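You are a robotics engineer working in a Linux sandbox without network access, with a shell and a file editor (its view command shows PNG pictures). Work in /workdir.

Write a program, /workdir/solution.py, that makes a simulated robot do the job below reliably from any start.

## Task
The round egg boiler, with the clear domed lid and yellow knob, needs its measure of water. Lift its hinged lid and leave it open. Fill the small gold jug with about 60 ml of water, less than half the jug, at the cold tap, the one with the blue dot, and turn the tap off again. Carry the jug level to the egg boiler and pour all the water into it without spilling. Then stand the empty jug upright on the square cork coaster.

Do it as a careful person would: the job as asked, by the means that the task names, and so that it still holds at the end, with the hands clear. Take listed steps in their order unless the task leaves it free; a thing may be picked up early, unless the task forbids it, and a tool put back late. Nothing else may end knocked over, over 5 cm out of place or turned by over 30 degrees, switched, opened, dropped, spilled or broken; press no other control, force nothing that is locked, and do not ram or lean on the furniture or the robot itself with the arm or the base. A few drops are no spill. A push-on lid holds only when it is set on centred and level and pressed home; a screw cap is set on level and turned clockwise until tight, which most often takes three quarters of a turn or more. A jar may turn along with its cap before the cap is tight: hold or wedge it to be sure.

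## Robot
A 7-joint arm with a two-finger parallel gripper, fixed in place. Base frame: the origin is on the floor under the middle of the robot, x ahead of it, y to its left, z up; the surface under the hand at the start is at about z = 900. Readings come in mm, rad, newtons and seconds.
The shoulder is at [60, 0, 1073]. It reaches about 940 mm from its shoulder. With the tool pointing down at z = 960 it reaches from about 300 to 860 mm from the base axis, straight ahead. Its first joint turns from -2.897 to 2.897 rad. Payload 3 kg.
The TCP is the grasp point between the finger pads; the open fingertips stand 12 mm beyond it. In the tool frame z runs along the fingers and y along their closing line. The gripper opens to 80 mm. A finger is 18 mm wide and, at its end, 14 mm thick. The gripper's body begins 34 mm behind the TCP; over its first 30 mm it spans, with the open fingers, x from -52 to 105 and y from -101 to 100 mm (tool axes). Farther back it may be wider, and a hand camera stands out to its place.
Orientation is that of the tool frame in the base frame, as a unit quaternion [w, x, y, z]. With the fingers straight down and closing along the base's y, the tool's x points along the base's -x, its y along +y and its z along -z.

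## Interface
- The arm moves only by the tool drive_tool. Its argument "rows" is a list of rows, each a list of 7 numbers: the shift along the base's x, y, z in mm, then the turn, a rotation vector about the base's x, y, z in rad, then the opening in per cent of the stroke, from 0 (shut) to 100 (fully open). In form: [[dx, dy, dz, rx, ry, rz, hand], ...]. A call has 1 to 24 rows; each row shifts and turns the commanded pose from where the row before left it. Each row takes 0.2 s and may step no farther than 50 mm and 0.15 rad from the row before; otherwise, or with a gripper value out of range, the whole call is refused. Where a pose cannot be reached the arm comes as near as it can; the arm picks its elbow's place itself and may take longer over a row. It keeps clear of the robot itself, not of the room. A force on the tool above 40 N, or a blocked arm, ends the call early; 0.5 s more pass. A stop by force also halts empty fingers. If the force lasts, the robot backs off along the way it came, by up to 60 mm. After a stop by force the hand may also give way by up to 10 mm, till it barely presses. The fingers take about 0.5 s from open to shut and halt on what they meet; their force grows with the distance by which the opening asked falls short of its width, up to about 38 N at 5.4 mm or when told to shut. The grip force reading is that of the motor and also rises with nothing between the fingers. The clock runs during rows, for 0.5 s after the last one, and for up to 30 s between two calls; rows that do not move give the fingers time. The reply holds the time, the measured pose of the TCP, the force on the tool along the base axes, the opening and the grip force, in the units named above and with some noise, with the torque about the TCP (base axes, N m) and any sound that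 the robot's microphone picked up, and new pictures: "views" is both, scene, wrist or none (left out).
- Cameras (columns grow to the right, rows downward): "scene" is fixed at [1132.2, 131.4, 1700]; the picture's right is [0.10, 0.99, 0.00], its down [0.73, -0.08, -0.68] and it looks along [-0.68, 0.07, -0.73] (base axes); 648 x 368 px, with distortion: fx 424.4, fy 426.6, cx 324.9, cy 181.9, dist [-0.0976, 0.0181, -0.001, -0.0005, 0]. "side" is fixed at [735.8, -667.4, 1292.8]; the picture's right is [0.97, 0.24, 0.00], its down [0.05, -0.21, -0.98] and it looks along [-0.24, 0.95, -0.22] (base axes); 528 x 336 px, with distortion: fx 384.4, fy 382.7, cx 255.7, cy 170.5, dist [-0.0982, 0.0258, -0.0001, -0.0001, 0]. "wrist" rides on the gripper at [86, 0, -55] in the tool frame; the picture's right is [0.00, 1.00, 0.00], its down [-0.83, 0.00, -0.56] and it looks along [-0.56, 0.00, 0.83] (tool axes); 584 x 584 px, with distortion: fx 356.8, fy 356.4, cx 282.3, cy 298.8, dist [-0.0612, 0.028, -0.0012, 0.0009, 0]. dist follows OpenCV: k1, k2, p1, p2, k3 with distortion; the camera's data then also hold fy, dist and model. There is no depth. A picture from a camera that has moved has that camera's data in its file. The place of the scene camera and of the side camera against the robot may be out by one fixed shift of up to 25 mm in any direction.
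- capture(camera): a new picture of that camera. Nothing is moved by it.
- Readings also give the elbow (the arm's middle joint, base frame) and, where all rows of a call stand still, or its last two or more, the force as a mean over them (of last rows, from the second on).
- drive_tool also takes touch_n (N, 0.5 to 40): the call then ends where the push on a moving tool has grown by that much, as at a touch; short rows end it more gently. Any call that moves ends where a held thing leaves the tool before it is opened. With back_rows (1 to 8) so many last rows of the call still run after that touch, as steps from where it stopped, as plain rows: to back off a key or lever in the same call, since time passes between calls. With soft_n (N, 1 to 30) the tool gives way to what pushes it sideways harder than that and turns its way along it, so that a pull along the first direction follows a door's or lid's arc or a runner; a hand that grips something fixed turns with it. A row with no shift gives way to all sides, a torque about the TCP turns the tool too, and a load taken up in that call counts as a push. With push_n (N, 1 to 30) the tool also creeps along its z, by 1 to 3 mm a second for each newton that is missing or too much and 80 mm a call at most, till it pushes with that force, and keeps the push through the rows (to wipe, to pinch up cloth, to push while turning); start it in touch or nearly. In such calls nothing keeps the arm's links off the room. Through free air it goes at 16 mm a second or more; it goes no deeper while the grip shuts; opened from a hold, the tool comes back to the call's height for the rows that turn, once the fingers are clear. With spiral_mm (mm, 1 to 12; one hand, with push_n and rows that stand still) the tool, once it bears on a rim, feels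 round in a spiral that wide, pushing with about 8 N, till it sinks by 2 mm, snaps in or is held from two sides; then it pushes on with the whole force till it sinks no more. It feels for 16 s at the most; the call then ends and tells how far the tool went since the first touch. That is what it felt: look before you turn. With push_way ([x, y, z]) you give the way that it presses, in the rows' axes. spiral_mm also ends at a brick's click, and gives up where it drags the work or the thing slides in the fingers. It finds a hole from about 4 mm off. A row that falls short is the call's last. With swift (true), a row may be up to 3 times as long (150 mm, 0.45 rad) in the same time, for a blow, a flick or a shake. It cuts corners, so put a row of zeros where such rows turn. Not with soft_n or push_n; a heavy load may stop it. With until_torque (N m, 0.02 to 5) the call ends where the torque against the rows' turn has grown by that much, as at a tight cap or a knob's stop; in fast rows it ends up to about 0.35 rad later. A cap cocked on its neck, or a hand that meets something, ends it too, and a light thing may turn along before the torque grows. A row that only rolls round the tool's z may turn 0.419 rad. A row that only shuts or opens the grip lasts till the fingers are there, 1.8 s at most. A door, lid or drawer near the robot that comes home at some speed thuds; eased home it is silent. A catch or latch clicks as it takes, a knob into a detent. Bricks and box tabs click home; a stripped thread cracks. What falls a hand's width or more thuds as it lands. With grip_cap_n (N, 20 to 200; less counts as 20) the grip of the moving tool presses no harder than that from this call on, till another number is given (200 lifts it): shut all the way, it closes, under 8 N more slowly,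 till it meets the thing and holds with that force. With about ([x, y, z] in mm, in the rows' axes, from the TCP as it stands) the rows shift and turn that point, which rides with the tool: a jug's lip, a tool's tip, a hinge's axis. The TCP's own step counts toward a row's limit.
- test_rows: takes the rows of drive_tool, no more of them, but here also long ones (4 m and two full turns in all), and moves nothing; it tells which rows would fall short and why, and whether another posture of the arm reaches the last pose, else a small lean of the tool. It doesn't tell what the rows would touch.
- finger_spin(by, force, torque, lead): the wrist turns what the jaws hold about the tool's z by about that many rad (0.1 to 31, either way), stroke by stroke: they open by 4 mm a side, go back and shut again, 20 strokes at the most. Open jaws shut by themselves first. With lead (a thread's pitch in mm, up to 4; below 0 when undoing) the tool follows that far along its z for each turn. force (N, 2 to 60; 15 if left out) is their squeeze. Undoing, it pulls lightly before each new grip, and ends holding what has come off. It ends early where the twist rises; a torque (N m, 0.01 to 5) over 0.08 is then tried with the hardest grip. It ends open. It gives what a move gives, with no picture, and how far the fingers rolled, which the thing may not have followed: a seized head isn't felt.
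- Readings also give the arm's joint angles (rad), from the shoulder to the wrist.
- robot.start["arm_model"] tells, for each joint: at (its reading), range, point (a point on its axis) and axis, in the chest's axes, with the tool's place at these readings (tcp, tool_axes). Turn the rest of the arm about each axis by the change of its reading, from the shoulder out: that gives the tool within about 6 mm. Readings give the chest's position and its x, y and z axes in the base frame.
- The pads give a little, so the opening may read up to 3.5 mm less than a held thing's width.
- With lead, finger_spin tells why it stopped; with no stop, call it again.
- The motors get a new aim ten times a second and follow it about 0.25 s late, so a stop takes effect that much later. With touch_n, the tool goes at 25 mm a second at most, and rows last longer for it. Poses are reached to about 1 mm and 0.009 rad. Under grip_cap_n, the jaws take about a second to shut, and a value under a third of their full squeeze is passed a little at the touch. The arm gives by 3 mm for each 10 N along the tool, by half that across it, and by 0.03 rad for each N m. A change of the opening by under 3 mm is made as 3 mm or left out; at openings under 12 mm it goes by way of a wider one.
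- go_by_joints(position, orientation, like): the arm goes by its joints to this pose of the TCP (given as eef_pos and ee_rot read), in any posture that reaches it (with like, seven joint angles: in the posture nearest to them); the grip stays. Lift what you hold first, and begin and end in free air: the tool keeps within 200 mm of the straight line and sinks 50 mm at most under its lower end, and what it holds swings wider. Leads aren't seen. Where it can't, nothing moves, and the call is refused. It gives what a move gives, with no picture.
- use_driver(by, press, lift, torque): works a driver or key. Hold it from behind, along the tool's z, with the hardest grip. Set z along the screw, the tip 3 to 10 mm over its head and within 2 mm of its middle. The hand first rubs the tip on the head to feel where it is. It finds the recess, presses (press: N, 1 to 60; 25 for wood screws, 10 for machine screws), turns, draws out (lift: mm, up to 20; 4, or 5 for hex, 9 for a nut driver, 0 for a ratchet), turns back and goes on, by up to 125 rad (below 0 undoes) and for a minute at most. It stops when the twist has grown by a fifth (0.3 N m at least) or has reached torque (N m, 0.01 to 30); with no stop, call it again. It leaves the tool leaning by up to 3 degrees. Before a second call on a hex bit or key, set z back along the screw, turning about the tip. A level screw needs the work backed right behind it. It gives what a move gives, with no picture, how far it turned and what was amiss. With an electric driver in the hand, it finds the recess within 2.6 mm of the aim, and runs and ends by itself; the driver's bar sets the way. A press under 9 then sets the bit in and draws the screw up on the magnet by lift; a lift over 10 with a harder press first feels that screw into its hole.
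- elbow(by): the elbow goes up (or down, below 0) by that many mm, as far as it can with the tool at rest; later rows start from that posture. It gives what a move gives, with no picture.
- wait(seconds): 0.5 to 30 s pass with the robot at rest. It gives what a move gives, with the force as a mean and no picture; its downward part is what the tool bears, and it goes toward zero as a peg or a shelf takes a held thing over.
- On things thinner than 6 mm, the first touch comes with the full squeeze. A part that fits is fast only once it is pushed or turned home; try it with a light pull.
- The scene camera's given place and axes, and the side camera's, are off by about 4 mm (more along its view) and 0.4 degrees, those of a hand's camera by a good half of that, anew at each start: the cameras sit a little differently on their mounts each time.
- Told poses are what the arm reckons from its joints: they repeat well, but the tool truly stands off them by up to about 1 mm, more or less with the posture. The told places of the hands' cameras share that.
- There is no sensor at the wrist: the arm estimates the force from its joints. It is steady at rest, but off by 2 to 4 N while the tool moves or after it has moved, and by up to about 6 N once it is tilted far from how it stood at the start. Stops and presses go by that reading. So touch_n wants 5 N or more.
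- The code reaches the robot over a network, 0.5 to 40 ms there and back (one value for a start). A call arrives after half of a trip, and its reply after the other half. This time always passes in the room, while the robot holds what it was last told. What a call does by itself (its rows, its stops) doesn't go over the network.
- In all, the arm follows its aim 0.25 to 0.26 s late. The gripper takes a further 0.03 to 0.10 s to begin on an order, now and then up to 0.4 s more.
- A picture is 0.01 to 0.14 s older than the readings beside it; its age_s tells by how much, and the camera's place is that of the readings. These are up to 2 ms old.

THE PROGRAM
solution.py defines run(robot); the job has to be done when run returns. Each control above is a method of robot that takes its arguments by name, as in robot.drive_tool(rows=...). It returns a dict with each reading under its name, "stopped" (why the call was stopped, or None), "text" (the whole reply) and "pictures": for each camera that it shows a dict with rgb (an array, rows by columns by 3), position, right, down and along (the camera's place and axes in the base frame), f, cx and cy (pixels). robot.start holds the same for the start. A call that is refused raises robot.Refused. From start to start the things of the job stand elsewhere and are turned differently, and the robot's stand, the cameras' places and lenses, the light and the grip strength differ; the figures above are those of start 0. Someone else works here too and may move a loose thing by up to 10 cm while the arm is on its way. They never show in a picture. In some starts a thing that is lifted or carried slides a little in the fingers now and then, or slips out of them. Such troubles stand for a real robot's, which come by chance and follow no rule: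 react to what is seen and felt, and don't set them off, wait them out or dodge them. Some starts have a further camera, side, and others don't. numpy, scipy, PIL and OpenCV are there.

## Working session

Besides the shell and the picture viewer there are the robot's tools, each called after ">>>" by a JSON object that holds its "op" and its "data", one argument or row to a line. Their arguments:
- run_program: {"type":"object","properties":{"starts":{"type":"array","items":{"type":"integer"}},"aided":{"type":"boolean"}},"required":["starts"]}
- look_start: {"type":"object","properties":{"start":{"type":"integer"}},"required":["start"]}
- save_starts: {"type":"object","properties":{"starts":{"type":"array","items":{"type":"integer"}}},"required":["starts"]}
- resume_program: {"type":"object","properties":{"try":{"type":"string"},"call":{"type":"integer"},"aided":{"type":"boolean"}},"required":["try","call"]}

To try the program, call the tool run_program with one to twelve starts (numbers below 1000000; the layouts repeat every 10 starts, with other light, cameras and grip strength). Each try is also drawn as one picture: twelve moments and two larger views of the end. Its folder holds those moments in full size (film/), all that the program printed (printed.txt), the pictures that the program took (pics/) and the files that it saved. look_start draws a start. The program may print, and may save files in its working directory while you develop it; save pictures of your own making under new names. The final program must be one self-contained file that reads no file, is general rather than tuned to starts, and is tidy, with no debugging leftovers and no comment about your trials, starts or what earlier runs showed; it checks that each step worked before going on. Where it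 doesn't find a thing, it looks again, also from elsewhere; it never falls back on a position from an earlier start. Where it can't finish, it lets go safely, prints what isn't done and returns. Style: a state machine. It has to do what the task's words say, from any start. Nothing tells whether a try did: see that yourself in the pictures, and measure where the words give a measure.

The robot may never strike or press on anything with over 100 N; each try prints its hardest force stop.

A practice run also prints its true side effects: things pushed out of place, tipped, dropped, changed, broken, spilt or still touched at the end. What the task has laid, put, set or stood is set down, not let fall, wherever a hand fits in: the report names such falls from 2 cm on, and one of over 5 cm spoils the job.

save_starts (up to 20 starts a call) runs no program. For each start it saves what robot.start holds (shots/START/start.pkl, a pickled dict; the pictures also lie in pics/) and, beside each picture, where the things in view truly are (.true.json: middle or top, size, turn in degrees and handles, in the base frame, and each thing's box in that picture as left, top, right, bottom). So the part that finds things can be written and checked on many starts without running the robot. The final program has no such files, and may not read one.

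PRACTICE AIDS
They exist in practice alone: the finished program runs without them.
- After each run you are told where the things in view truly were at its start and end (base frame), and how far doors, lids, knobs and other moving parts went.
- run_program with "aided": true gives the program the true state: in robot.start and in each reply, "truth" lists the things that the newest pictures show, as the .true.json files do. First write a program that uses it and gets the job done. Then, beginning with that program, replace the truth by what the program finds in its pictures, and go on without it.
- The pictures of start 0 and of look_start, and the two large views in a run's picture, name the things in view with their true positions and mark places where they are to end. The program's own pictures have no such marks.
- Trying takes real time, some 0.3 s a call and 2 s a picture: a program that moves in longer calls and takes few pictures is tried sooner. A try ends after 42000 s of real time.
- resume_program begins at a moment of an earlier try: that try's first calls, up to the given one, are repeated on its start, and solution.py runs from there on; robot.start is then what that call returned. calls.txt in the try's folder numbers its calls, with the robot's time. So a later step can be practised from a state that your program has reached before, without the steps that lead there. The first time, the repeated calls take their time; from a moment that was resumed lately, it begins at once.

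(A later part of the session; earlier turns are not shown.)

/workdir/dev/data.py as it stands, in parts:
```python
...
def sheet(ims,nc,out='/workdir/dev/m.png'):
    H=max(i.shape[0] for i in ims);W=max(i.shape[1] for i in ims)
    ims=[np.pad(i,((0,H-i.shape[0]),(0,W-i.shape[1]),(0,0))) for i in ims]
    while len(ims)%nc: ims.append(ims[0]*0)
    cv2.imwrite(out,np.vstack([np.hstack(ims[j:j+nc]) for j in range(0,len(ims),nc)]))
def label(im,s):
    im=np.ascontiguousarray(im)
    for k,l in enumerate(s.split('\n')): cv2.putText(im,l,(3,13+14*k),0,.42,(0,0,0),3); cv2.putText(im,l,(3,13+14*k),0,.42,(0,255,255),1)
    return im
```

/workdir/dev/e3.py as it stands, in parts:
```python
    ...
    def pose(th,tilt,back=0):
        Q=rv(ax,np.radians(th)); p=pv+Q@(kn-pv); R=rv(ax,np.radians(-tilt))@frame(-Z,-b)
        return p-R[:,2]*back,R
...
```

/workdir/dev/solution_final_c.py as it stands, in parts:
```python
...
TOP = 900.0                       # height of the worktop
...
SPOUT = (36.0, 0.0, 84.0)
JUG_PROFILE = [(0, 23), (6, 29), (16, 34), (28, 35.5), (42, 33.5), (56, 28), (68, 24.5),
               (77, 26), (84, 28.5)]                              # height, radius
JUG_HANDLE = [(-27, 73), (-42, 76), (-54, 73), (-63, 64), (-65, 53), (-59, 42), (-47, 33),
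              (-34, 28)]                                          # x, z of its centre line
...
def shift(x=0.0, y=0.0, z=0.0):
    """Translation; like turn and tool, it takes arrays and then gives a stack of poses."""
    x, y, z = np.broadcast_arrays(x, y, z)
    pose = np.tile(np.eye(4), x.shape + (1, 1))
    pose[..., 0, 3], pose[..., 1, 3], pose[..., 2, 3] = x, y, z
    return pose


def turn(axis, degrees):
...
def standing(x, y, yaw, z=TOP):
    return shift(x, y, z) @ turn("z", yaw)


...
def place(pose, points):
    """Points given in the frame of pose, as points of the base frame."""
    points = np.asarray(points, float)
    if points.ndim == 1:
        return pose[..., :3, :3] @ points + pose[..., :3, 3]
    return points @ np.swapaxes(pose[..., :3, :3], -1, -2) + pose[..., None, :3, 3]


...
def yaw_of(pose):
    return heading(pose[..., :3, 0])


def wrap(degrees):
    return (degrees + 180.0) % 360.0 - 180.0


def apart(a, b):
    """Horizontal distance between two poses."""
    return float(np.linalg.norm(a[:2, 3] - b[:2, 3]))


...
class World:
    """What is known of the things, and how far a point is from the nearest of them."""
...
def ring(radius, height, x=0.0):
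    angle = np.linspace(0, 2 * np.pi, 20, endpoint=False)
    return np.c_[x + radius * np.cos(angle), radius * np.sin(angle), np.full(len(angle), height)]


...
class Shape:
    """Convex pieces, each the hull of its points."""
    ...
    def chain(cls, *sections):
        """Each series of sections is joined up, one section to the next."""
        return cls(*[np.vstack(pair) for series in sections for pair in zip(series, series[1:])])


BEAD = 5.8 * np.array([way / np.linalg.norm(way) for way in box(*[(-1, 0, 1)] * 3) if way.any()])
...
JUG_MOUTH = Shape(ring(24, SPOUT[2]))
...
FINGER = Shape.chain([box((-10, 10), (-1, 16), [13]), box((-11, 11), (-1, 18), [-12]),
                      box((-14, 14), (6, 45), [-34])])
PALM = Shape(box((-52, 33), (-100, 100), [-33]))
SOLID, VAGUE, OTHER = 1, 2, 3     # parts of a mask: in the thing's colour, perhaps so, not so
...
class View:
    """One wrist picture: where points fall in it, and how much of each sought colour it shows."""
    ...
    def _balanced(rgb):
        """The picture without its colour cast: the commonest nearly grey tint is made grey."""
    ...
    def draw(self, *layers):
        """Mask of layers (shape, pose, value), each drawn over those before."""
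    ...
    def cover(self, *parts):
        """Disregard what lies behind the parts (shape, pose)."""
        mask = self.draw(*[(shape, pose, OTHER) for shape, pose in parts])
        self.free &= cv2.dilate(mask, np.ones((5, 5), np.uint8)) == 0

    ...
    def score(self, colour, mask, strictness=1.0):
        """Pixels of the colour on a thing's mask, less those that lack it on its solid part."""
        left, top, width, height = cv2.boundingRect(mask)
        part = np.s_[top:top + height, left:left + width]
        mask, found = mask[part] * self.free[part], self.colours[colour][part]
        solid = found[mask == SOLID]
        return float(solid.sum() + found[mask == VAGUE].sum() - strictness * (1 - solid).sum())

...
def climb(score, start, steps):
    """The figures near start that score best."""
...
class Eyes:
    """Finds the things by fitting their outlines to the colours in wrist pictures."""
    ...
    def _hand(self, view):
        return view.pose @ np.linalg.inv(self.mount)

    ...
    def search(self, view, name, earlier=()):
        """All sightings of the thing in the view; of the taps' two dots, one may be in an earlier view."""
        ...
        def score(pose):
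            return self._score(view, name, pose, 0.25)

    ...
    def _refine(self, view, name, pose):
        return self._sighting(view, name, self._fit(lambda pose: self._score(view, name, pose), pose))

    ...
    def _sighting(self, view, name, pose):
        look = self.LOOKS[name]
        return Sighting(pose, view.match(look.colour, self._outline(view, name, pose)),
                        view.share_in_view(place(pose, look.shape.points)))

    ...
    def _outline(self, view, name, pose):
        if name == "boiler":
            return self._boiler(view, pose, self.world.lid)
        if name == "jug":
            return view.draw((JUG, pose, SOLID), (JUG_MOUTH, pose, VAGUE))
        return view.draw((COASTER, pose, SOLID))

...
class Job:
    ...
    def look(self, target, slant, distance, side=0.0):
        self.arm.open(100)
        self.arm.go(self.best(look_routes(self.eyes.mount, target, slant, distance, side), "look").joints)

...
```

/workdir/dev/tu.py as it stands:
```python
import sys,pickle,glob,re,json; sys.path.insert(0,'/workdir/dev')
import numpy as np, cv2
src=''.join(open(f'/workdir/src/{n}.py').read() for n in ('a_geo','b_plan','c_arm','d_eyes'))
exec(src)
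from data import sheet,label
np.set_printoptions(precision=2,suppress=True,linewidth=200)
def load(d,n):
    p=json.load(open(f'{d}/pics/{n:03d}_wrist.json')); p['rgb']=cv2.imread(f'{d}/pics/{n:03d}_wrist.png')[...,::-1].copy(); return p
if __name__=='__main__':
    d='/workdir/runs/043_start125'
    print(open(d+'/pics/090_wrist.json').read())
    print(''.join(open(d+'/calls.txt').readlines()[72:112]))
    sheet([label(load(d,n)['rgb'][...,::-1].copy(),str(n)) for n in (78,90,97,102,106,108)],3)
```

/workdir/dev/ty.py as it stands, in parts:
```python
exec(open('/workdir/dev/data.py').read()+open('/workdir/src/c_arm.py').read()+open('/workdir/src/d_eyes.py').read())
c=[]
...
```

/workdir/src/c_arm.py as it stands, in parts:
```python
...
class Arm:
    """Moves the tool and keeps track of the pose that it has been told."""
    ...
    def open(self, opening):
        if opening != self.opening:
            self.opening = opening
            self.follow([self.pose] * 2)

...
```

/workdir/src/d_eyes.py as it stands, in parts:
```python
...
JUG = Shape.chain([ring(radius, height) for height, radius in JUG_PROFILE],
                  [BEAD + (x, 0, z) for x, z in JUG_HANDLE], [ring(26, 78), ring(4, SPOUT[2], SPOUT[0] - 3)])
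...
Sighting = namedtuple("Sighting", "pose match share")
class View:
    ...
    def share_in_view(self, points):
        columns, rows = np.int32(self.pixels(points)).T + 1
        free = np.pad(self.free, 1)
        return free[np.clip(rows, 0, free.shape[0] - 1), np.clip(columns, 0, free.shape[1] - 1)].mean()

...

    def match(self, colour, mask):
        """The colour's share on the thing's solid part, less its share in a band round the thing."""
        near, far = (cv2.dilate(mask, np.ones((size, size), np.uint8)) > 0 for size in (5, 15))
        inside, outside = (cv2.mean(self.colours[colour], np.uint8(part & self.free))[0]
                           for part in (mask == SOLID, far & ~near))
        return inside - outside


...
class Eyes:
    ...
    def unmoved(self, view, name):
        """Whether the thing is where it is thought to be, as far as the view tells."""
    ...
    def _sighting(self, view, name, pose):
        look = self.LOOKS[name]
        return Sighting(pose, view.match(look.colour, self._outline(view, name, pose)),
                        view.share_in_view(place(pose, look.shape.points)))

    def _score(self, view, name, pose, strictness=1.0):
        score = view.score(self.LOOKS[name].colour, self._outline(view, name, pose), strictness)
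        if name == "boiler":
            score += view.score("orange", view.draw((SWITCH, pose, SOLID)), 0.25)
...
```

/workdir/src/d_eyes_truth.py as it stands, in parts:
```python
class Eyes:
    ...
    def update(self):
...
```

View /workdir/dev/m.png

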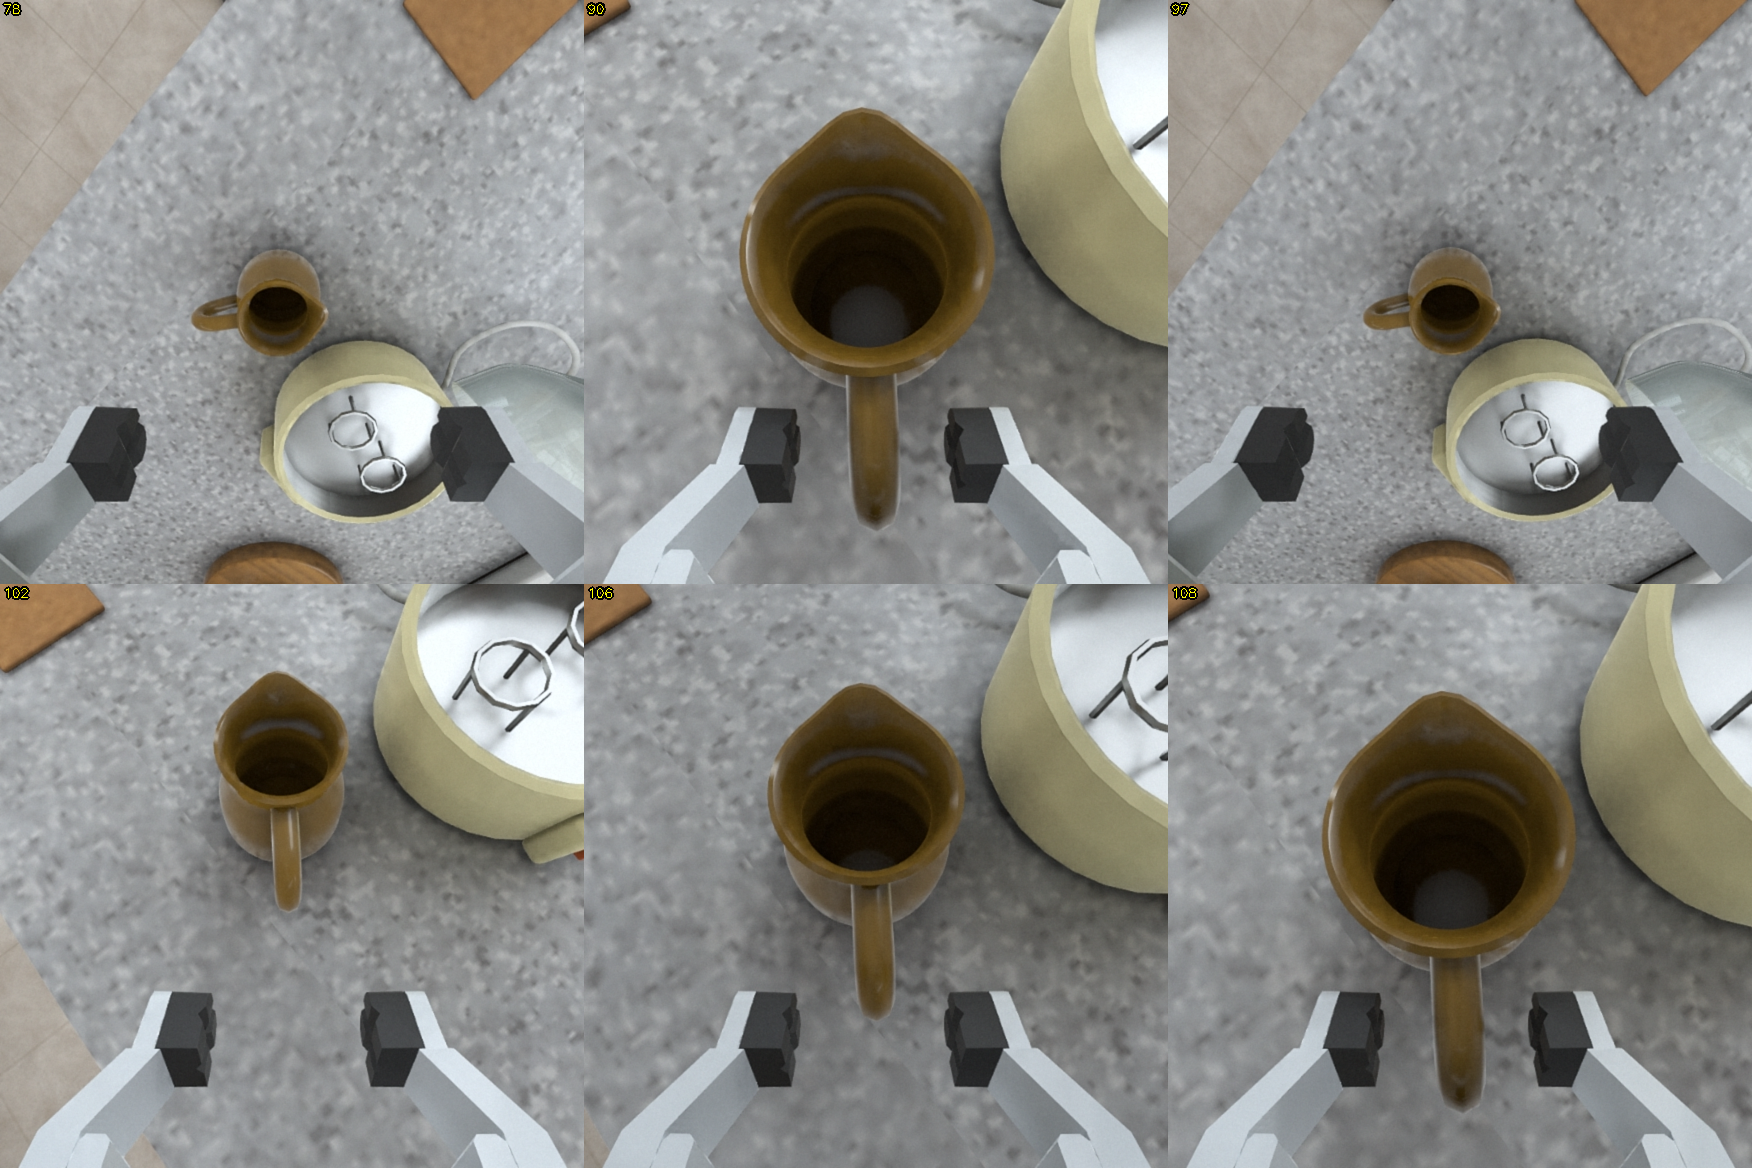

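```bash
cd /workdir; cat > dev/tu2.py <<'E'
from tu import *
S=pickle.load(open('/workdir/shots/0/start.pkl','rb')); MOUNT=np.linalg.inv(Arm(type('R',(),{'start':S}),None).pose)@View(S['pictures']['wrist']).pose
d='/workdir/runs/043_start125'
w=World(); E=Eyes.__new__(Eyes); E.world=w; E.mount=MOUNT
def view(n,width):
    p=load(d,n); v=View(p); v.p=p
    hand,gap=E._hand(v),shift(y=width/2); v.cover((PALM,hand),(FINGER,hand@gap),(FINGER,hand@turn('z',180)@gap)); return v
v=view(97,80); s=E.search(v,'jug'); print([(x.pose[:2,3],yaw_of(x.pose),x.match) for x in s]); w.jug=s[0].pose
ims=[]
for n in (102,104,106,108,90,126):
    v=view(n,40); s=E._refine(v,'jug',w.jug)
    rgb=cv2.GaussianBlur(v.p['rgb'].astype(np.float32),(0,0),.7); b=View._balanced(rgb)
    print(n,s.pose[:2,3],yaw_of(s.pose),round(s.match,2),s.share,'cast',(rgb.sum((0,1))/b.sum((0,1))), 'at known',E._sighting(v,'jug',w.jug).match)
    if n in(106,108):
        m=E._outline(v,'jug',s.pose)
        g=cv2.cvtColor(np.uint8(255*v.colours['gold']),cv2.COLOR_GRAY2BGR); g[cv2.Canny(m*80,10,20)>0]=(0,0,255)
        hsv=cv2.cvtColor(b,cv2.COLOR_RGB2HSV)
        print(' hue on jug',np.percentile(hsv[...,0][m==SOLID],[5,25,50,75,95]))
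        ims+=[np.uint8(np.clip(b[...,::-1],0,255)),g]
sheet(ims,2)
E
cd dev; python3 tu2.py
```

```text
[(array([494.25, 433.24]), np.float64(141.3277318090652), 0.9332374964846175)]
102 [491.57 435.78] 143.17765327340283 0.81 1.0 cast [0.98 1.   1.01] at known 0.6420951906729927
104 [491.67 435.5 ] 143.5417166127346 0.72 1.0 cast [0.98 1.   1.01] at known 0.5132887242584822
106 [493.33 434.31] 143.7321287568178 0.47 1.0 cast [0.98 1.   1.01] at known 0.3192290337255207
 hue on jug [32.56 35.3  36.97 38.3  39.81]
108 [494.19 432.37] 144.35068919256224 0.35 1.0 cast [0.98 1.   1.  ] at known 0.19576925757488395
 hue on jug [34.24 36.59 37.99 39.29 40.16]
90 [494.66 432.75] 143.97791127450535 0.34 1.0 cast [0.99 1.   1.  ] at known 0.18951814746396922
126 [494.59 432.02] 144.58324362911947 0.35 1.0 cast [0.99 1.   1.  ] at known 0.17761990199790811
```

View /workdir/dev/m.png

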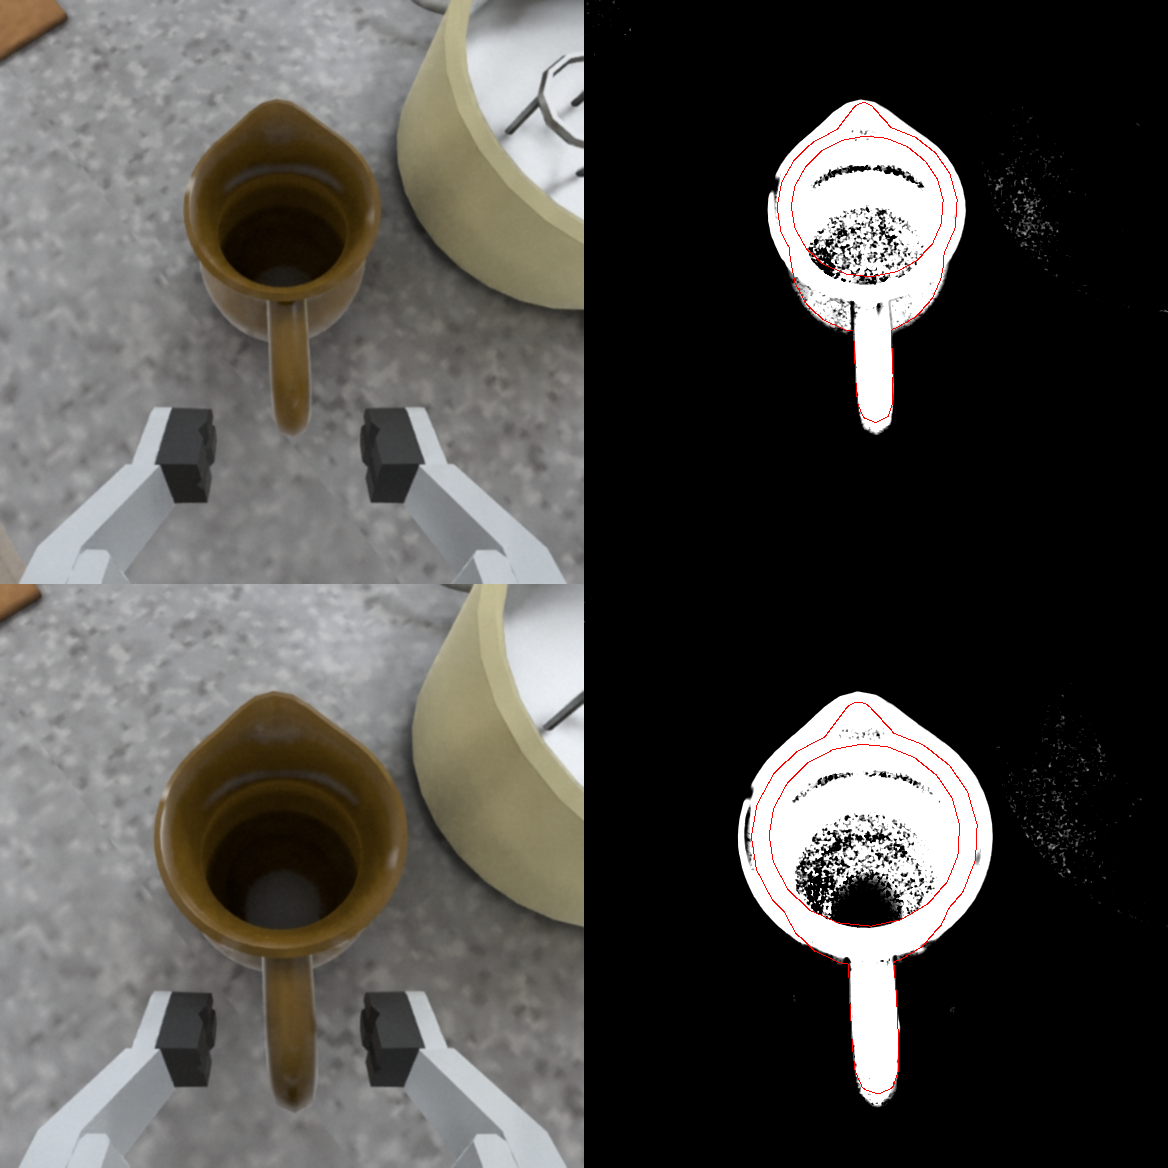

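```bash
cd /workdir; cat src/z_dbg.py; cat src/c_arm.py; ls runs | tail -60 | tr '\n' ' '
```

```text
# ======================= development hooks =======================
import pickle, time, traceback, inspect
np.set_printoptions(precision=1, suppress=True, linewidth=200)
class DBG:
    last = None; n = 0; T = {}; fresh = set(); loads = []
def _truth():
    T, w = DBG.T, {}
    if 'gilt cream jug' in T:
        j = T['gilt cream jug']; w['jug'] = standing(*j['centre'][:2], j['yaw'] + 180, j['foot_top_z'][0]) @ shift(17.5)
    if 'egg boiler lid' in T:
        l = T['egg boiler lid']; w['boiler'] = standing(*l['pivot'][:2], heading(np.array(l['axis'])) - 90) @ shift(-90)
    if 'cork coaster' in T:
        c = T['cork coaster']; w['coaster'] = standing(*c['centre'][:2], c['yaw'])
    if 'cold tap' in T:
        t = T['cold tap']; w['taps'] = standing(*t['pivot'][:2], 45 * round((heading(np.subtract(t['pivot'], t['handles'][0])) - t['now']) / 45))
    return w
class Spy:
    def __init__(s, robot): s._r = robot; s.start = robot.start; s.Refused = robot.Refused
    def __getattr__(s, name):
        f = getattr(s._r, name)
        def call(**k):
            try: r = f(**k)
            except s.Refused as e: print('  ! refused', name, str(e)[:90]); raise
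            if name == 'capture':
                for t in r.get('truth', []): DBG.T[t['name']] = t
                st = [x.function for x in inspect.stack()[3:7]]
                tag = next((x for x in st if x in ('survey', 'find', 'confirm', 'stream', 'peer', 'take_jug', 'move_jug')), 'x')
                j = DBG.job; d = dict(r, tag=tag, world=dict(vars(j.world)), grip=j.grip and j.grip.pose, sits=j.sits, width=j.arm.width, t=j.arm.time)
                pickle.dump(d, open(f'{DBG.n:03d}_{tag}.pkl', 'wb')); DBG.n += 1
            elif name in ('drive_tool', 'go_by_joints'):
                if (r['stopped'] and 'as much as was asked' not in r['stopped']) or 'out of reach' in r['text']: print('  !', r['t'], name, (r['stopped'] or '')[:90], [l[:80] for l in r['text'].split('\n') if 'reach' in l], r['force'])
            return r
        return call
def _wrap(cls, name, before=None, after=None):
    f = getattr(cls, name)
    def g(self, *a, **k):
        if before: before(self, *a, **k)
        r = f(self, *a, **k)
        if after: after(self, r, *a, **k)
        return r
    g.__name__ = name; setattr(cls, name, g)
for _n in ('survey', 'open_lid', 'open_tap', 'shift_jug', 'fill_jug', 'gauge', 'drain_jug', 'shut_tap', 'pour', 'stand_jug', 'check', 'recover', 'give_up'):
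    _wrap(Job, _n, lambda s, n=_n: print(f'[{s.arm.time:.0f} {n}]', end=' '))
def _found(s, r, view, name):
    tr = _truth().get(name)
    if not r: print(f'(no {name})', end=' ')
    elif tr is not None:
        p = getattr(s.world, name); sym = 90 if name == 'coaster' else 360; d = apart(p, tr); a = (yaw_of(p) - yaw_of(tr) + sym / 2) % sym - sym / 2
        if d > 6 or abs(a) > 4: print(f'({name} off {d:.0f}mm {a:.0f}deg)', end=' ')
    if r and name == 'boiler': print(f"lid {s.world.lid}/{DBG.T.get('egg boiler lid', {}).get('now', '')}", end=' ')
_wrap(Eyes, 'locate', None, _found)
_wrap(Arm, 'weigh', None, lambda s, r: DBG.loads.append(r))
_wrap(Job, 'catch_water', lambda s, *a: DBG.loads.clear(), lambda s, r, *a: (print('water %.0f flow %.1f n %d' % (s.water, s.flow, len(DBG.loads)), end=' '), np.save('loads%d.npy' % DBG.n, DBG.loads)))
_wrap(Job, 'stream', None, lambda s, r: print('stream', bool(r), 'lever %.1f/%s' % (s.world.lever, DBG.T.get('cold tap', {}).get('now', '')), end=' '))
_wrap(Eyes, 'water_in_jug', None, lambda s, r, v: print('wet', bool(r), end=' '))
_wrap(Eyes, 'water_amount', None, lambda s, r, v: print('seen', r and round(r), end=' '))
def _g0(s, *a, **k): DBG.g = s.grip
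def _g1(s, r, *a, **k):
    if s.grip is not DBG.g: print('slid %.0f/%s' % (np.degrees(np.linalg.norm(twist(DBG.g.pose, s.grip.pose))), DBG.T.get('gilt cream jug', {}).get('tilt', '')), end=' ')
_wrap(Job, 'move_jug', _g0, _g1)
def _rank(s, r, routes, joints=None, near=None, jug=True):
    who = [x.function for x in inspect.stack()[2:5]]
    if r and (who[0] == 'best' and who[1] != 'look' or (who[0] == 'carry_routes' and joints is not None)):
        g = s._tool_gaps(r[:1], r[0].poses[None], jug)[0]; q = r[0].joints[None]; fg = []
        for p in r[0].poses: q, _, pts = s.model.reach(q, p[None], 3); fg.append(s._forearm_gaps(pts, jug)[0])
        if min(g[:-1].min() if len(g) == 13 else g.min(), min(fg)) < 12: print(f'(gap {g.min():.0f}@{g.argmin()}/{len(g)} arm {min(fg):.0f})', end=' ')
_wrap(Planner, 'rank', None, _rank)
def run(robot):
    DBG.job = Job(Spy(robot)); DBG.job.run()
# ---------------------------------------------------------------------------- the arm

class Arm:
    """Moves the tool and keeps track of the pose that it has been told."""

    ROW_TIME, ROWS_A_CALL = 0.2, 24

    def __init__(self, robot, planner):
        self.robot, self.planner = robot, planner
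        self.reply = robot.start
        self.pose = self.measured
        self.opening = 100.0 * min(1.0, self.width / 80.0)

    @property
    def measured(self):
        w, x, y, z = self.reply["ee_rot"]
        pose = shift(*self.reply["eef_pos"])
        pose[:3, :3] = Rotation.from_quat([x, y, z, w]).as_matrix()
        return pose

    @property
    def joints(self):
        return np.array(self.reply["joint angles"])

    @property
    def width(self):
        return self.reply["grip_width"]

    @property
    def time(self):
        return self.reply["t"]

    def follow(self, poses, speed=180.0, spin=38.0, **options):
        """Straight moves through the poses, a repeated pose being a pause; False if stopped."""
        rows, goals, last = [], [], self.pose
        for pose in poses:
            step, swing = pose[:3, 3] - last[:3, 3], twist(last, pose)
            seconds = max(np.linalg.norm(step) / speed, np.degrees(np.linalg.norm(swing)) / spin)
            count = max(1, int(np.ceil(seconds / self.ROW_TIME)))
            for share in np.arange(1, count + 1) / count:
                goal = shift(*(last[:3, 3] + share * step))
                goal[:3, :3] = Rotation.from_rotvec(share * swing).as_matrix() @ last[:3, :3]
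                goals.append(goal)
                rows.append(np.r_[step / count, swing / count, self.opening].tolist())
            last = pose
        for first in range(0, len(rows), self.ROWS_A_CALL):
            batch = rows[first:first + self.ROWS_A_CALL]
            self.reply = self.robot.drive_tool(rows=batch, **options)
            if not self._arrived(goals[first + len(batch) - 1]):
                return False
        return True

    def move(self, poses, **options):
        if not self.follow(poses, **options):
            raise Trouble(f"the arm did not get there ({self.reply['stopped'] or 'out of reach'})")

    def _arrived(self, goal):
        measured = self.measured
        there = (not self.reply["stopped"] and np.linalg.norm(measured[:3, 3] - goal[:3, 3]) < 9
                 and np.linalg.norm(twist(measured, goal)) < 0.09)
        self.pose = goal if there else measured
        return there

    def go(self, joints):
        """Take the empty hand through free air to a posture."""
        stops = self.planner.transit(self.joints, joints)
        for start, end in zip(stops, stops[1:]):
            count = int(np.ceil(max(np.abs(end - start) / [0.9, 0.7, 0.9, 0.7, 1.2, 0.9, 3.0])))
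            postures = np.linspace(start, end, count + 1)
            for before, posture in zip(postures, postures[1:]):
                self._swing(self.planner.model.forward(np.linspace(before, posture, 7)[1:])[0], posture)

    def _swing(self, poses, posture):
        x, y, z, w = Rotation.from_matrix(poses[-1, :3, :3]).as_quat().tolist()
        try:
            self.reply = self.robot.go_by_joints(position=poses[-1, :3, 3].tolist(),
                                                 orientation=[w, x, y, z], like=posture.tolist())
        except self.robot.Refused:
            return self.move(poses)
        if not self._arrived(poses[-1]):
            raise Trouble("the arm was stopped on its way")

    def open(self, opening):
        if opening != self.opening:
            self.opening = opening
            self.follow([self.pose] * 2)

    def shut(self, force=200):
        """Shut the fingers and give the width of what they hold."""
        self.opening = 0
        self.follow([self.pose] * 3, grip_cap_n=force)
        return self.width

    def back_off(self, distance=85.0):
        self.move([self.pose @ shift(z=-distance)], speed=120)

    def weigh(self):
        """The time and the mean force on the resting tool."""
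        self.reply = self.robot.wait(seconds=0.5)
        return np.r_[self.time, self.reply["mean force"]]

    def picture(self):
        return self.robot.capture(camera="wrist")["pictures"]["wrist"]


028_start59 028_start64 028_start66 029_start62 029_start69 029_start70 029_start71 029_start72 029_start73 029_start74 029_start75 029_start76 029_start77 029_start78 029_start79 030_start69 031_start69 032_start69 033_start69 034_start69 035_start100 035_start101 035_start102 035_start103 035_start104 035_start105 035_start106 035_start107 035_start108 035_start109 037_start100 038_start102 039_start102 040_start102 041_start80 041_start82 041_start83 041_start86 041_start89 041_start92 042_start112 042_start89 042_start90 042_start91 042_start93 042_start94 042_start95 042_start96 042_start97 042_start98 043_start120 043_start121 043_start122 043_start123 043_start124 043_start125 043_start126 043_start127 043_start128 043_start129 
```

```bash
cd /workdir/dev; cat > tu3.py <<'E'
from tu import *
S=pickle.load(open('/workdir/shots/0/start.pkl','rb')); MOUNT=np.linalg.inv(Arm(type('R',(),{'start':S}),None).pose)@View(S['pictures']['wrist']).pose
def mk(r):
    v=View(r['pictures']['wrist']); v.p=r['pictures']['wrist']; w=World(); vars(w).update(r['world'])
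    E=Eyes.__new__(Eyes); E.world=w; E.mount=MOUNT
    hand,gap=E._hand(v),shift(y=r['width']/2); v.cover((PALM,hand),(FINGER,hand@gap),(FINGER,hand@turn('z',180)@gap))
    return E,v,w,hand
def runs(pats=('029_*','041_*','042_*')):
    for p in pats:
        for d in sorted(glob.glob('/workdir/runs/'+p)):
            yield d,sorted(glob.glob(d+'/[0-9][0-9][0-9]_*.pkl'))
if __name__=='__main__':
  for d,fs in runs():
    out=[]
    for i,f in enumerate(fs):
        if f.endswith('take_jug.pkl'):
            r=pickle.load(open(fs[i-1],'rb')); E,v,w,hand=mk(r)
            s=E._refine(v,'jug',w.jug)
            def sc(x):
                prof=[(h,rad+(x[4] if h==84 else x[4]/2 if h==77 else 0)) for h,rad in JUG_PROFILE]
                J=Shape.chain([ring(radius, height) for height, radius in prof],[BEAD + (a, 0, z) for a, z in JUG_HANDLE], [ring(26+x[4], 78), ring(4, SPOUT[2], SPOUT[0] - 3)])
                p=standing(x[0],x[1],x[2],TOP+x[3])
                return v.score('gold',v.draw((J,p,SOLID),(JUG_MOUTH,p,VAGUE)))
            x=np.r_[s.pose[:2,3],yaw_of(s.pose),0,0]
            for _ in range(2): x=climb(sc,x,(3,3,4,4,2))
            out.append(f'm{s.match:.2f} D{np.linalg.norm(v.pose[:3,3]-place(w.jug,(0,0,84))):.0f} dz{x[3]:+.1f} dr{x[4]:+.1f}')
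    print(d[-11:],' | '.join(out),flush=True)
E
python3 tu3.py
```

```text
029_start62 m0.91 D95 dz-3.6 dr+0.0 | m0.61 D151 dz+1.7 dr+2.8 | m0.79 D91 dz-6.0 dr+2.2
029_start69 m0.69 D108 dz-1.4 dr-0.3 | m0.73 D152 dz-1.1 dr+0.3 | m0.71 D153 dz-0.7 dr-1.7
029_start70 m0.67 D153 dz+1.6 dr+0.4 | m0.81 D146 dz-1.0 dr-2.2
029_start71 m0.74 D152 dz+0.2 dr+4.0 | m0.71 D153 dz-0.0 dr+6.1
029_start72 m0.68 D152 dz+1.8 dr+1.3 | m0.81 D154 dz-1.2 dr+5.1
029_start73 m0.61 D90 dz+0.4 dr+1.6 | m0.64 D90 dz-0.1 dr+1.7 | m0.81 D145 dz+1.8 dr-2.2
029_start74 m0.75 D91 dz-5.6 dr+2.6 | m0.80 D145 dz-1.5 dr-1.6 | m0.80 D144 dz-1.2 dr-3.3
029_start75 m0.77 D91 dz-3.7 dr+2.2 | m0.80 D91 dz-3.8 dr+2.1 | m0.79 D90 dz-3.6 dr+2.1 | m0.78 D152 dz-0.8 dr+8.5
029_start76 m0.70 D91 dz-3.1 dr+2.3 | m0.72 D91 dz-2.0 dr+2.0
029_start77 m0.67 D91 dz-4.0 dr+2.5 | m0.79 D145 dz+1.8 dr-1.5
029_start78 m0.75 D152 dz+0.7 dr+1.4 | m0.72 D152 dz+0.5 dr+4.9
029_start79 m0.60 D152 dz-1.3 dr+32.9 | m0.77 D156 dz-1.3 dr+7.6
041_start80 m0.84 D95 dz-1.3 dr+0.0 | m0.63 D151 dz+0.9 dr+3.3 | m0.83 D144 dz-0.2 dr+0.3 | m0.64 D152 dz+1.2 dr+4.1 | m0.62 D152 dz+0.9 dr+3.9 | m0.82 D95 dz-1.2 dr-0.5 | m0.65 D152 dz+2.0 dr+0.6 | m0.82 D144 dz+1.3 dr+4.4
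041_start82 m0.70 D153 dz-1.6 dr-0.4 | m0.69 D155 dz-4.1 dr+1.3 | m0.71 D152 dz-1.1 dr+0.1 | m0.68 D156 dz-4.3 dr+1.5
041_start83 m0.57 D151 dz+1.5 dr+3.6 | m0.79 D145 dz+1.5 dr-2.8
041_start86 m0.69 D152 dz+0.0 dr-0.1 | m0.74 D145 dz-1.2 dr-4.4 | m0.71 D152 dz+0.2 dr-0.9 | m0.73 D152 dz-0.1 dr+0.1
041_start89 m0.64 D108 dz+2.2 dr-0.8
041_start92 m0.62 D151 dz+2.8 dr+3.0 | m0.82 D155 dz+0.2 dr+4.6 | m0.59 D151 dz+2.7 dr+2.6 | m0.82 D154 dz+0.4 dr+4.5
42_start112 m0.75 D152 dz-0.5 dr+0.5 | m0.72 D155 dz-2.9 dr+4.7
042_start89 m0.61 D152 dz+1.3 dr+4.5 | m0.79 D155 dz-0.4 dr+5.8
042_start90 m0.69 D152 dz+1.1 dr+3.9 | m0.64 D152 dz+1.4 dr+4.0
042_start91 m0.82 D90 dz-4.5 dr+1.6 | m0.75 D152 dz+0.7 dr+0.3
042_start93 m0.76 D151 dz-0.1 dr+3.3 | m0.85 D145 dz+0.3 dr+0.1
042_start94 m0.71 D90 dz-10.6 dr+2.5 | m0.69 D152 dz-0.4 dr+1.8
042_start95 m0.77 D90 dz-8.6 dr+2.3 | m0.72 D152 dz-0.7 dr-0.1
042_start96 m0.67 D152 dz+2.6 dr+2.8 | m0.65 D152 dz+2.6 dr+2.1
042_start97 m0.73 D91 dz-6.2 dr+2.7 | m0.83 D145 dz+0.4 dr+4.6
042_start98 m0.71 D152 dz-0.4 dr+4.3 | m0.73 D152 dz-0.6 dr+4.6
```

```bash
cd /workdir; python3 - <<'E'
p='src/d_eyes.py'; s=open(p).read()
s=s.replace('''    def match(self, colour, mask):
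        """The colour's share on the thing's solid part, less its share in a band round the thing."""
        near, far = (cv2.dilate(mask, np.ones((size, size), np.uint8)) > 0 for size in (5, 15))
        inside, outside = (cv2.mean(self.colours[colour], np.uint8(part & self.free))[0]
                           for part in (mask == SOLID, far & ~near))
        return inside - outside
''','''    def match(self, colour, mask, slack):
        """The colour's share on the thing's solid part, less its share in a band, slack pixels off it."""
        near, far = (cv2.dilate(mask, np.ones((size, size), np.uint8)) > 0 for size in (2 * slack + 1, 2 * slack + 11))
        inside, outside = (cv2.mean(self.colours[colour], np.uint8(part & self.free))[0]
                           for part in (mask == SOLID, far & ~near))
        return inside - outside
''')
s=s.replace('''        look = self.LOOKS[name]
        return Sighting(pose, view.match(look.colour, self._outline(view, name, pose)),
                        view.share_in_view(place(pose, look.shape.points)))
''','''        look = self.LOOKS[name]
        points = place(pose, look.shape.points)
        distance = np.linalg.norm(points - view.pose[:3, 3], axis=1).min()
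        slack = int(np.interp(distance, (70, 130, 200), (16, 6, 2)))   # a small error looks large from near by
        return Sighting(pose, view.match(look.colour, self._outline(view, name, pose), slack),
                        view.share_in_view(points))
''')
open(p,'w').write(s)
E
cd dev; cat > tu4.py <<'E'
from tu3 import *
rng=np.random.default_rng(0)
old=lambda E,v,name,pose: v.match(E.LOOKS[name].colour,E._outline(v,name,pose),2)
rows=[];neg=[]
for d,fs in runs():
    for i,f in enumerate(fs):
        if f.endswith('take_jug.pkl'):
            for k in (1,2,4):
                r=pickle.load(open(fs[i-k],'rb')); E,v,w,hand=mk(r)
                s=E._refine(v,'jug',w.jug); D=np.linalg.norm(place(s.pose,JUG.points)-v.pose[:3,3],axis=1).min()
                rows.append((k,D,old(E,v,'jug',s.pose),s.match,apart(s.pose,w.jug),abs(wrap(yaw_of(s.pose)-yaw_of(w.jug)))))
                if k==1:
                    true=w.jug
                    for t in range(4):
                        a=rng.uniform(0,6.28); m=rng.uniform(25,100); w.jug=standing(true[0,3]+m*np.cos(a),true[1,3]+m*np.sin(a),yaw_of(true)+rng.uniform(-40,40))
                        neg.append(E.unmoved(v,'jug'))
R=np.array(rows)
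for k in (1,2,4):
  for lo,hi in ((0,100),(100,140),(140,400)):
    q=R[(R[:,0]==k)&(R[:,1]>lo)&(R[:,1]<=hi)]
    if len(q): print(k,lo,len(q),'D',np.percentile(q[:,1],[0,100]),'old',np.percentile(q[:,2],[0,50,100]),'new',np.percentile(q[:,3],[0,50,100]),'move',q[:,4].max().round(1),q[:,5].max().round(1))
print('false accepts',sum(neg),len(neg))
E
python3 tu4.py; python3 tu2.py
```

```text
1 0 73 D [59.86 94.9 ] old [0.57 0.72 0.91] new [0.71 0.89 0.96] move 12.2 16.6
2 0 14 D [83.88 99.87] old [0.72 0.79 0.9 ] new [0.87 0.91 0.94] move 8.4 9.6
2 100 59 D [100.06 113.39] old [0.71 0.81 0.94] new [0.75 0.92 0.96] move 8.9 14.9
4 100 5 D [128.8  138.51] old [0.84 0.87 0.9 ] new [0.89 0.91 0.93] move 1.4 3.1
4 140 68 D [143.99 157.98] old [0.78 0.88 0.94] new [0.78 0.91 0.95] move 8.4 8.0
false accepts 19 292
[(array([494.25, 433.24]), np.float64(141.3277318090652), 0.9332374964846175)]
102 [491.57 435.78] 143.17765327340283 0.93 1.0 cast [0.98 1.   1.01] at known 0.7980763372869681
104 [491.67 435.5 ] 143.5417166127346 0.92 1.0 cast [0.98 1.   1.01] at known 0.8408343966478888
106 [493.33 434.31] 143.7321287568178 0.93 1.0 cast [0.98 1.   1.01] at known 0.8765847882498643
 hue on jug [32.56 35.3  36.97 38.3  39.81]
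108 [494.19 432.37] 144.35068919256224 0.94 1.0 cast [0.98 1.   1.  ] at known 0.8667874965829374
 hue on jug [34.24 36.59 37.99 39.29 40.16]
90 [494.66 432.75] 143.97791127450535 0.95 1.0 cast [0.99 1.   1.  ] at known 0.8973887355993173
126 [494.59 432.02] 144.58324362911947 0.94 1.0 cast [0.99 1.   1.  ] at known 0.869238055067533
```

```bash
cd /workdir/dev; cat > tu5.py <<'E'
from tu3 import *
rng=np.random.default_rng(0)
old=lambda E,v,name,pose: v.match(E.LOOKS[name].colour,E._outline(v,name,pose),2)
ims=[];N=[];P=[]
def ov(E,v,poses,txt):
    im=v.p['rgb'][...,::-1].copy()
    for p,c in zip(poses,((0,255,0),(0,0,255))): im[cv2.Canny(E._outline(v,'jug',p)*80,10,20)>0]=c
    return label(cv2.resize(im,(400,400),interpolation=cv2.INTER_AREA),txt)
for d,fs in runs():
    for i,f in enumerate(fs):
        if f.endswith('take_jug.pkl'):
            r=pickle.load(open(fs[i-1],'rb')); E,v,w,hand=mk(r); true=w.jug
            s=E._refine(v,'jug',true); mv,dy=apart(s.pose,true),abs(wrap(yaw_of(s.pose)-yaw_of(true)))
            P.append((s.match,E._sighting(v,'jug',true).match,mv,dy))
            if mv>7 or dy>10: ims.append(ov(E,v,(true,s.pose),f'{d[-2:]} {mv:.0f}mm {dy:.0f}deg m{s.match:.2f} known {P[-1][1]:.2f}'))
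            for t in range(4):
                a=rng.uniform(0,6.28); m=rng.uniform(25,100); k=standing(true[0,3]+m*np.cos(a),true[1,3]+m*np.sin(a),yaw_of(true)+rng.uniform(-40,40))
                share=v.share_in_view(place(k,JUG.points)); s=E._refine(v,'jug',k)
                N.append((m,share,s.match,old(E,v,'jug',s.pose),apart(s.pose,k),abs(wrap(yaw_of(s.pose)-yaw_of(k))),E._sighting(v,'jug',k).match))
N=np.array(N);P=np.array(P); np.savez('tu5.npz',N=N,P=P)
near=(N[:,4]<13)&(N[:,5]<22)
print('share<.25',(N[:,1]<.25).sum(),'new',(near&(N[:,2]>.42)&(N[:,1]>=.25)).sum(),'old',(near&(N[:,3]>.42)&(N[:,1]>=.25)).sum())
print(N[near&(N[:,2]>.42)&(N[:,1]>=.25)])
print('known match pos',np.sort(P[:,1])[:10],'neg',np.sort(N[N[:,1]>=.25,6])[-10:])
print(len(ims)); sheet(ims[:12],4)
E
python3 tu5.py
```

```text
share<.25 19 new 0 old 0
[]
known match pos [0.28 0.6  0.64 0.7  0.71 0.74 0.77 0.78 0.8  0.8 ] neg [0.43 0.44 0.48 0.48 0.49 0.51 0.54 0.56 0.57 0.59]
14
```

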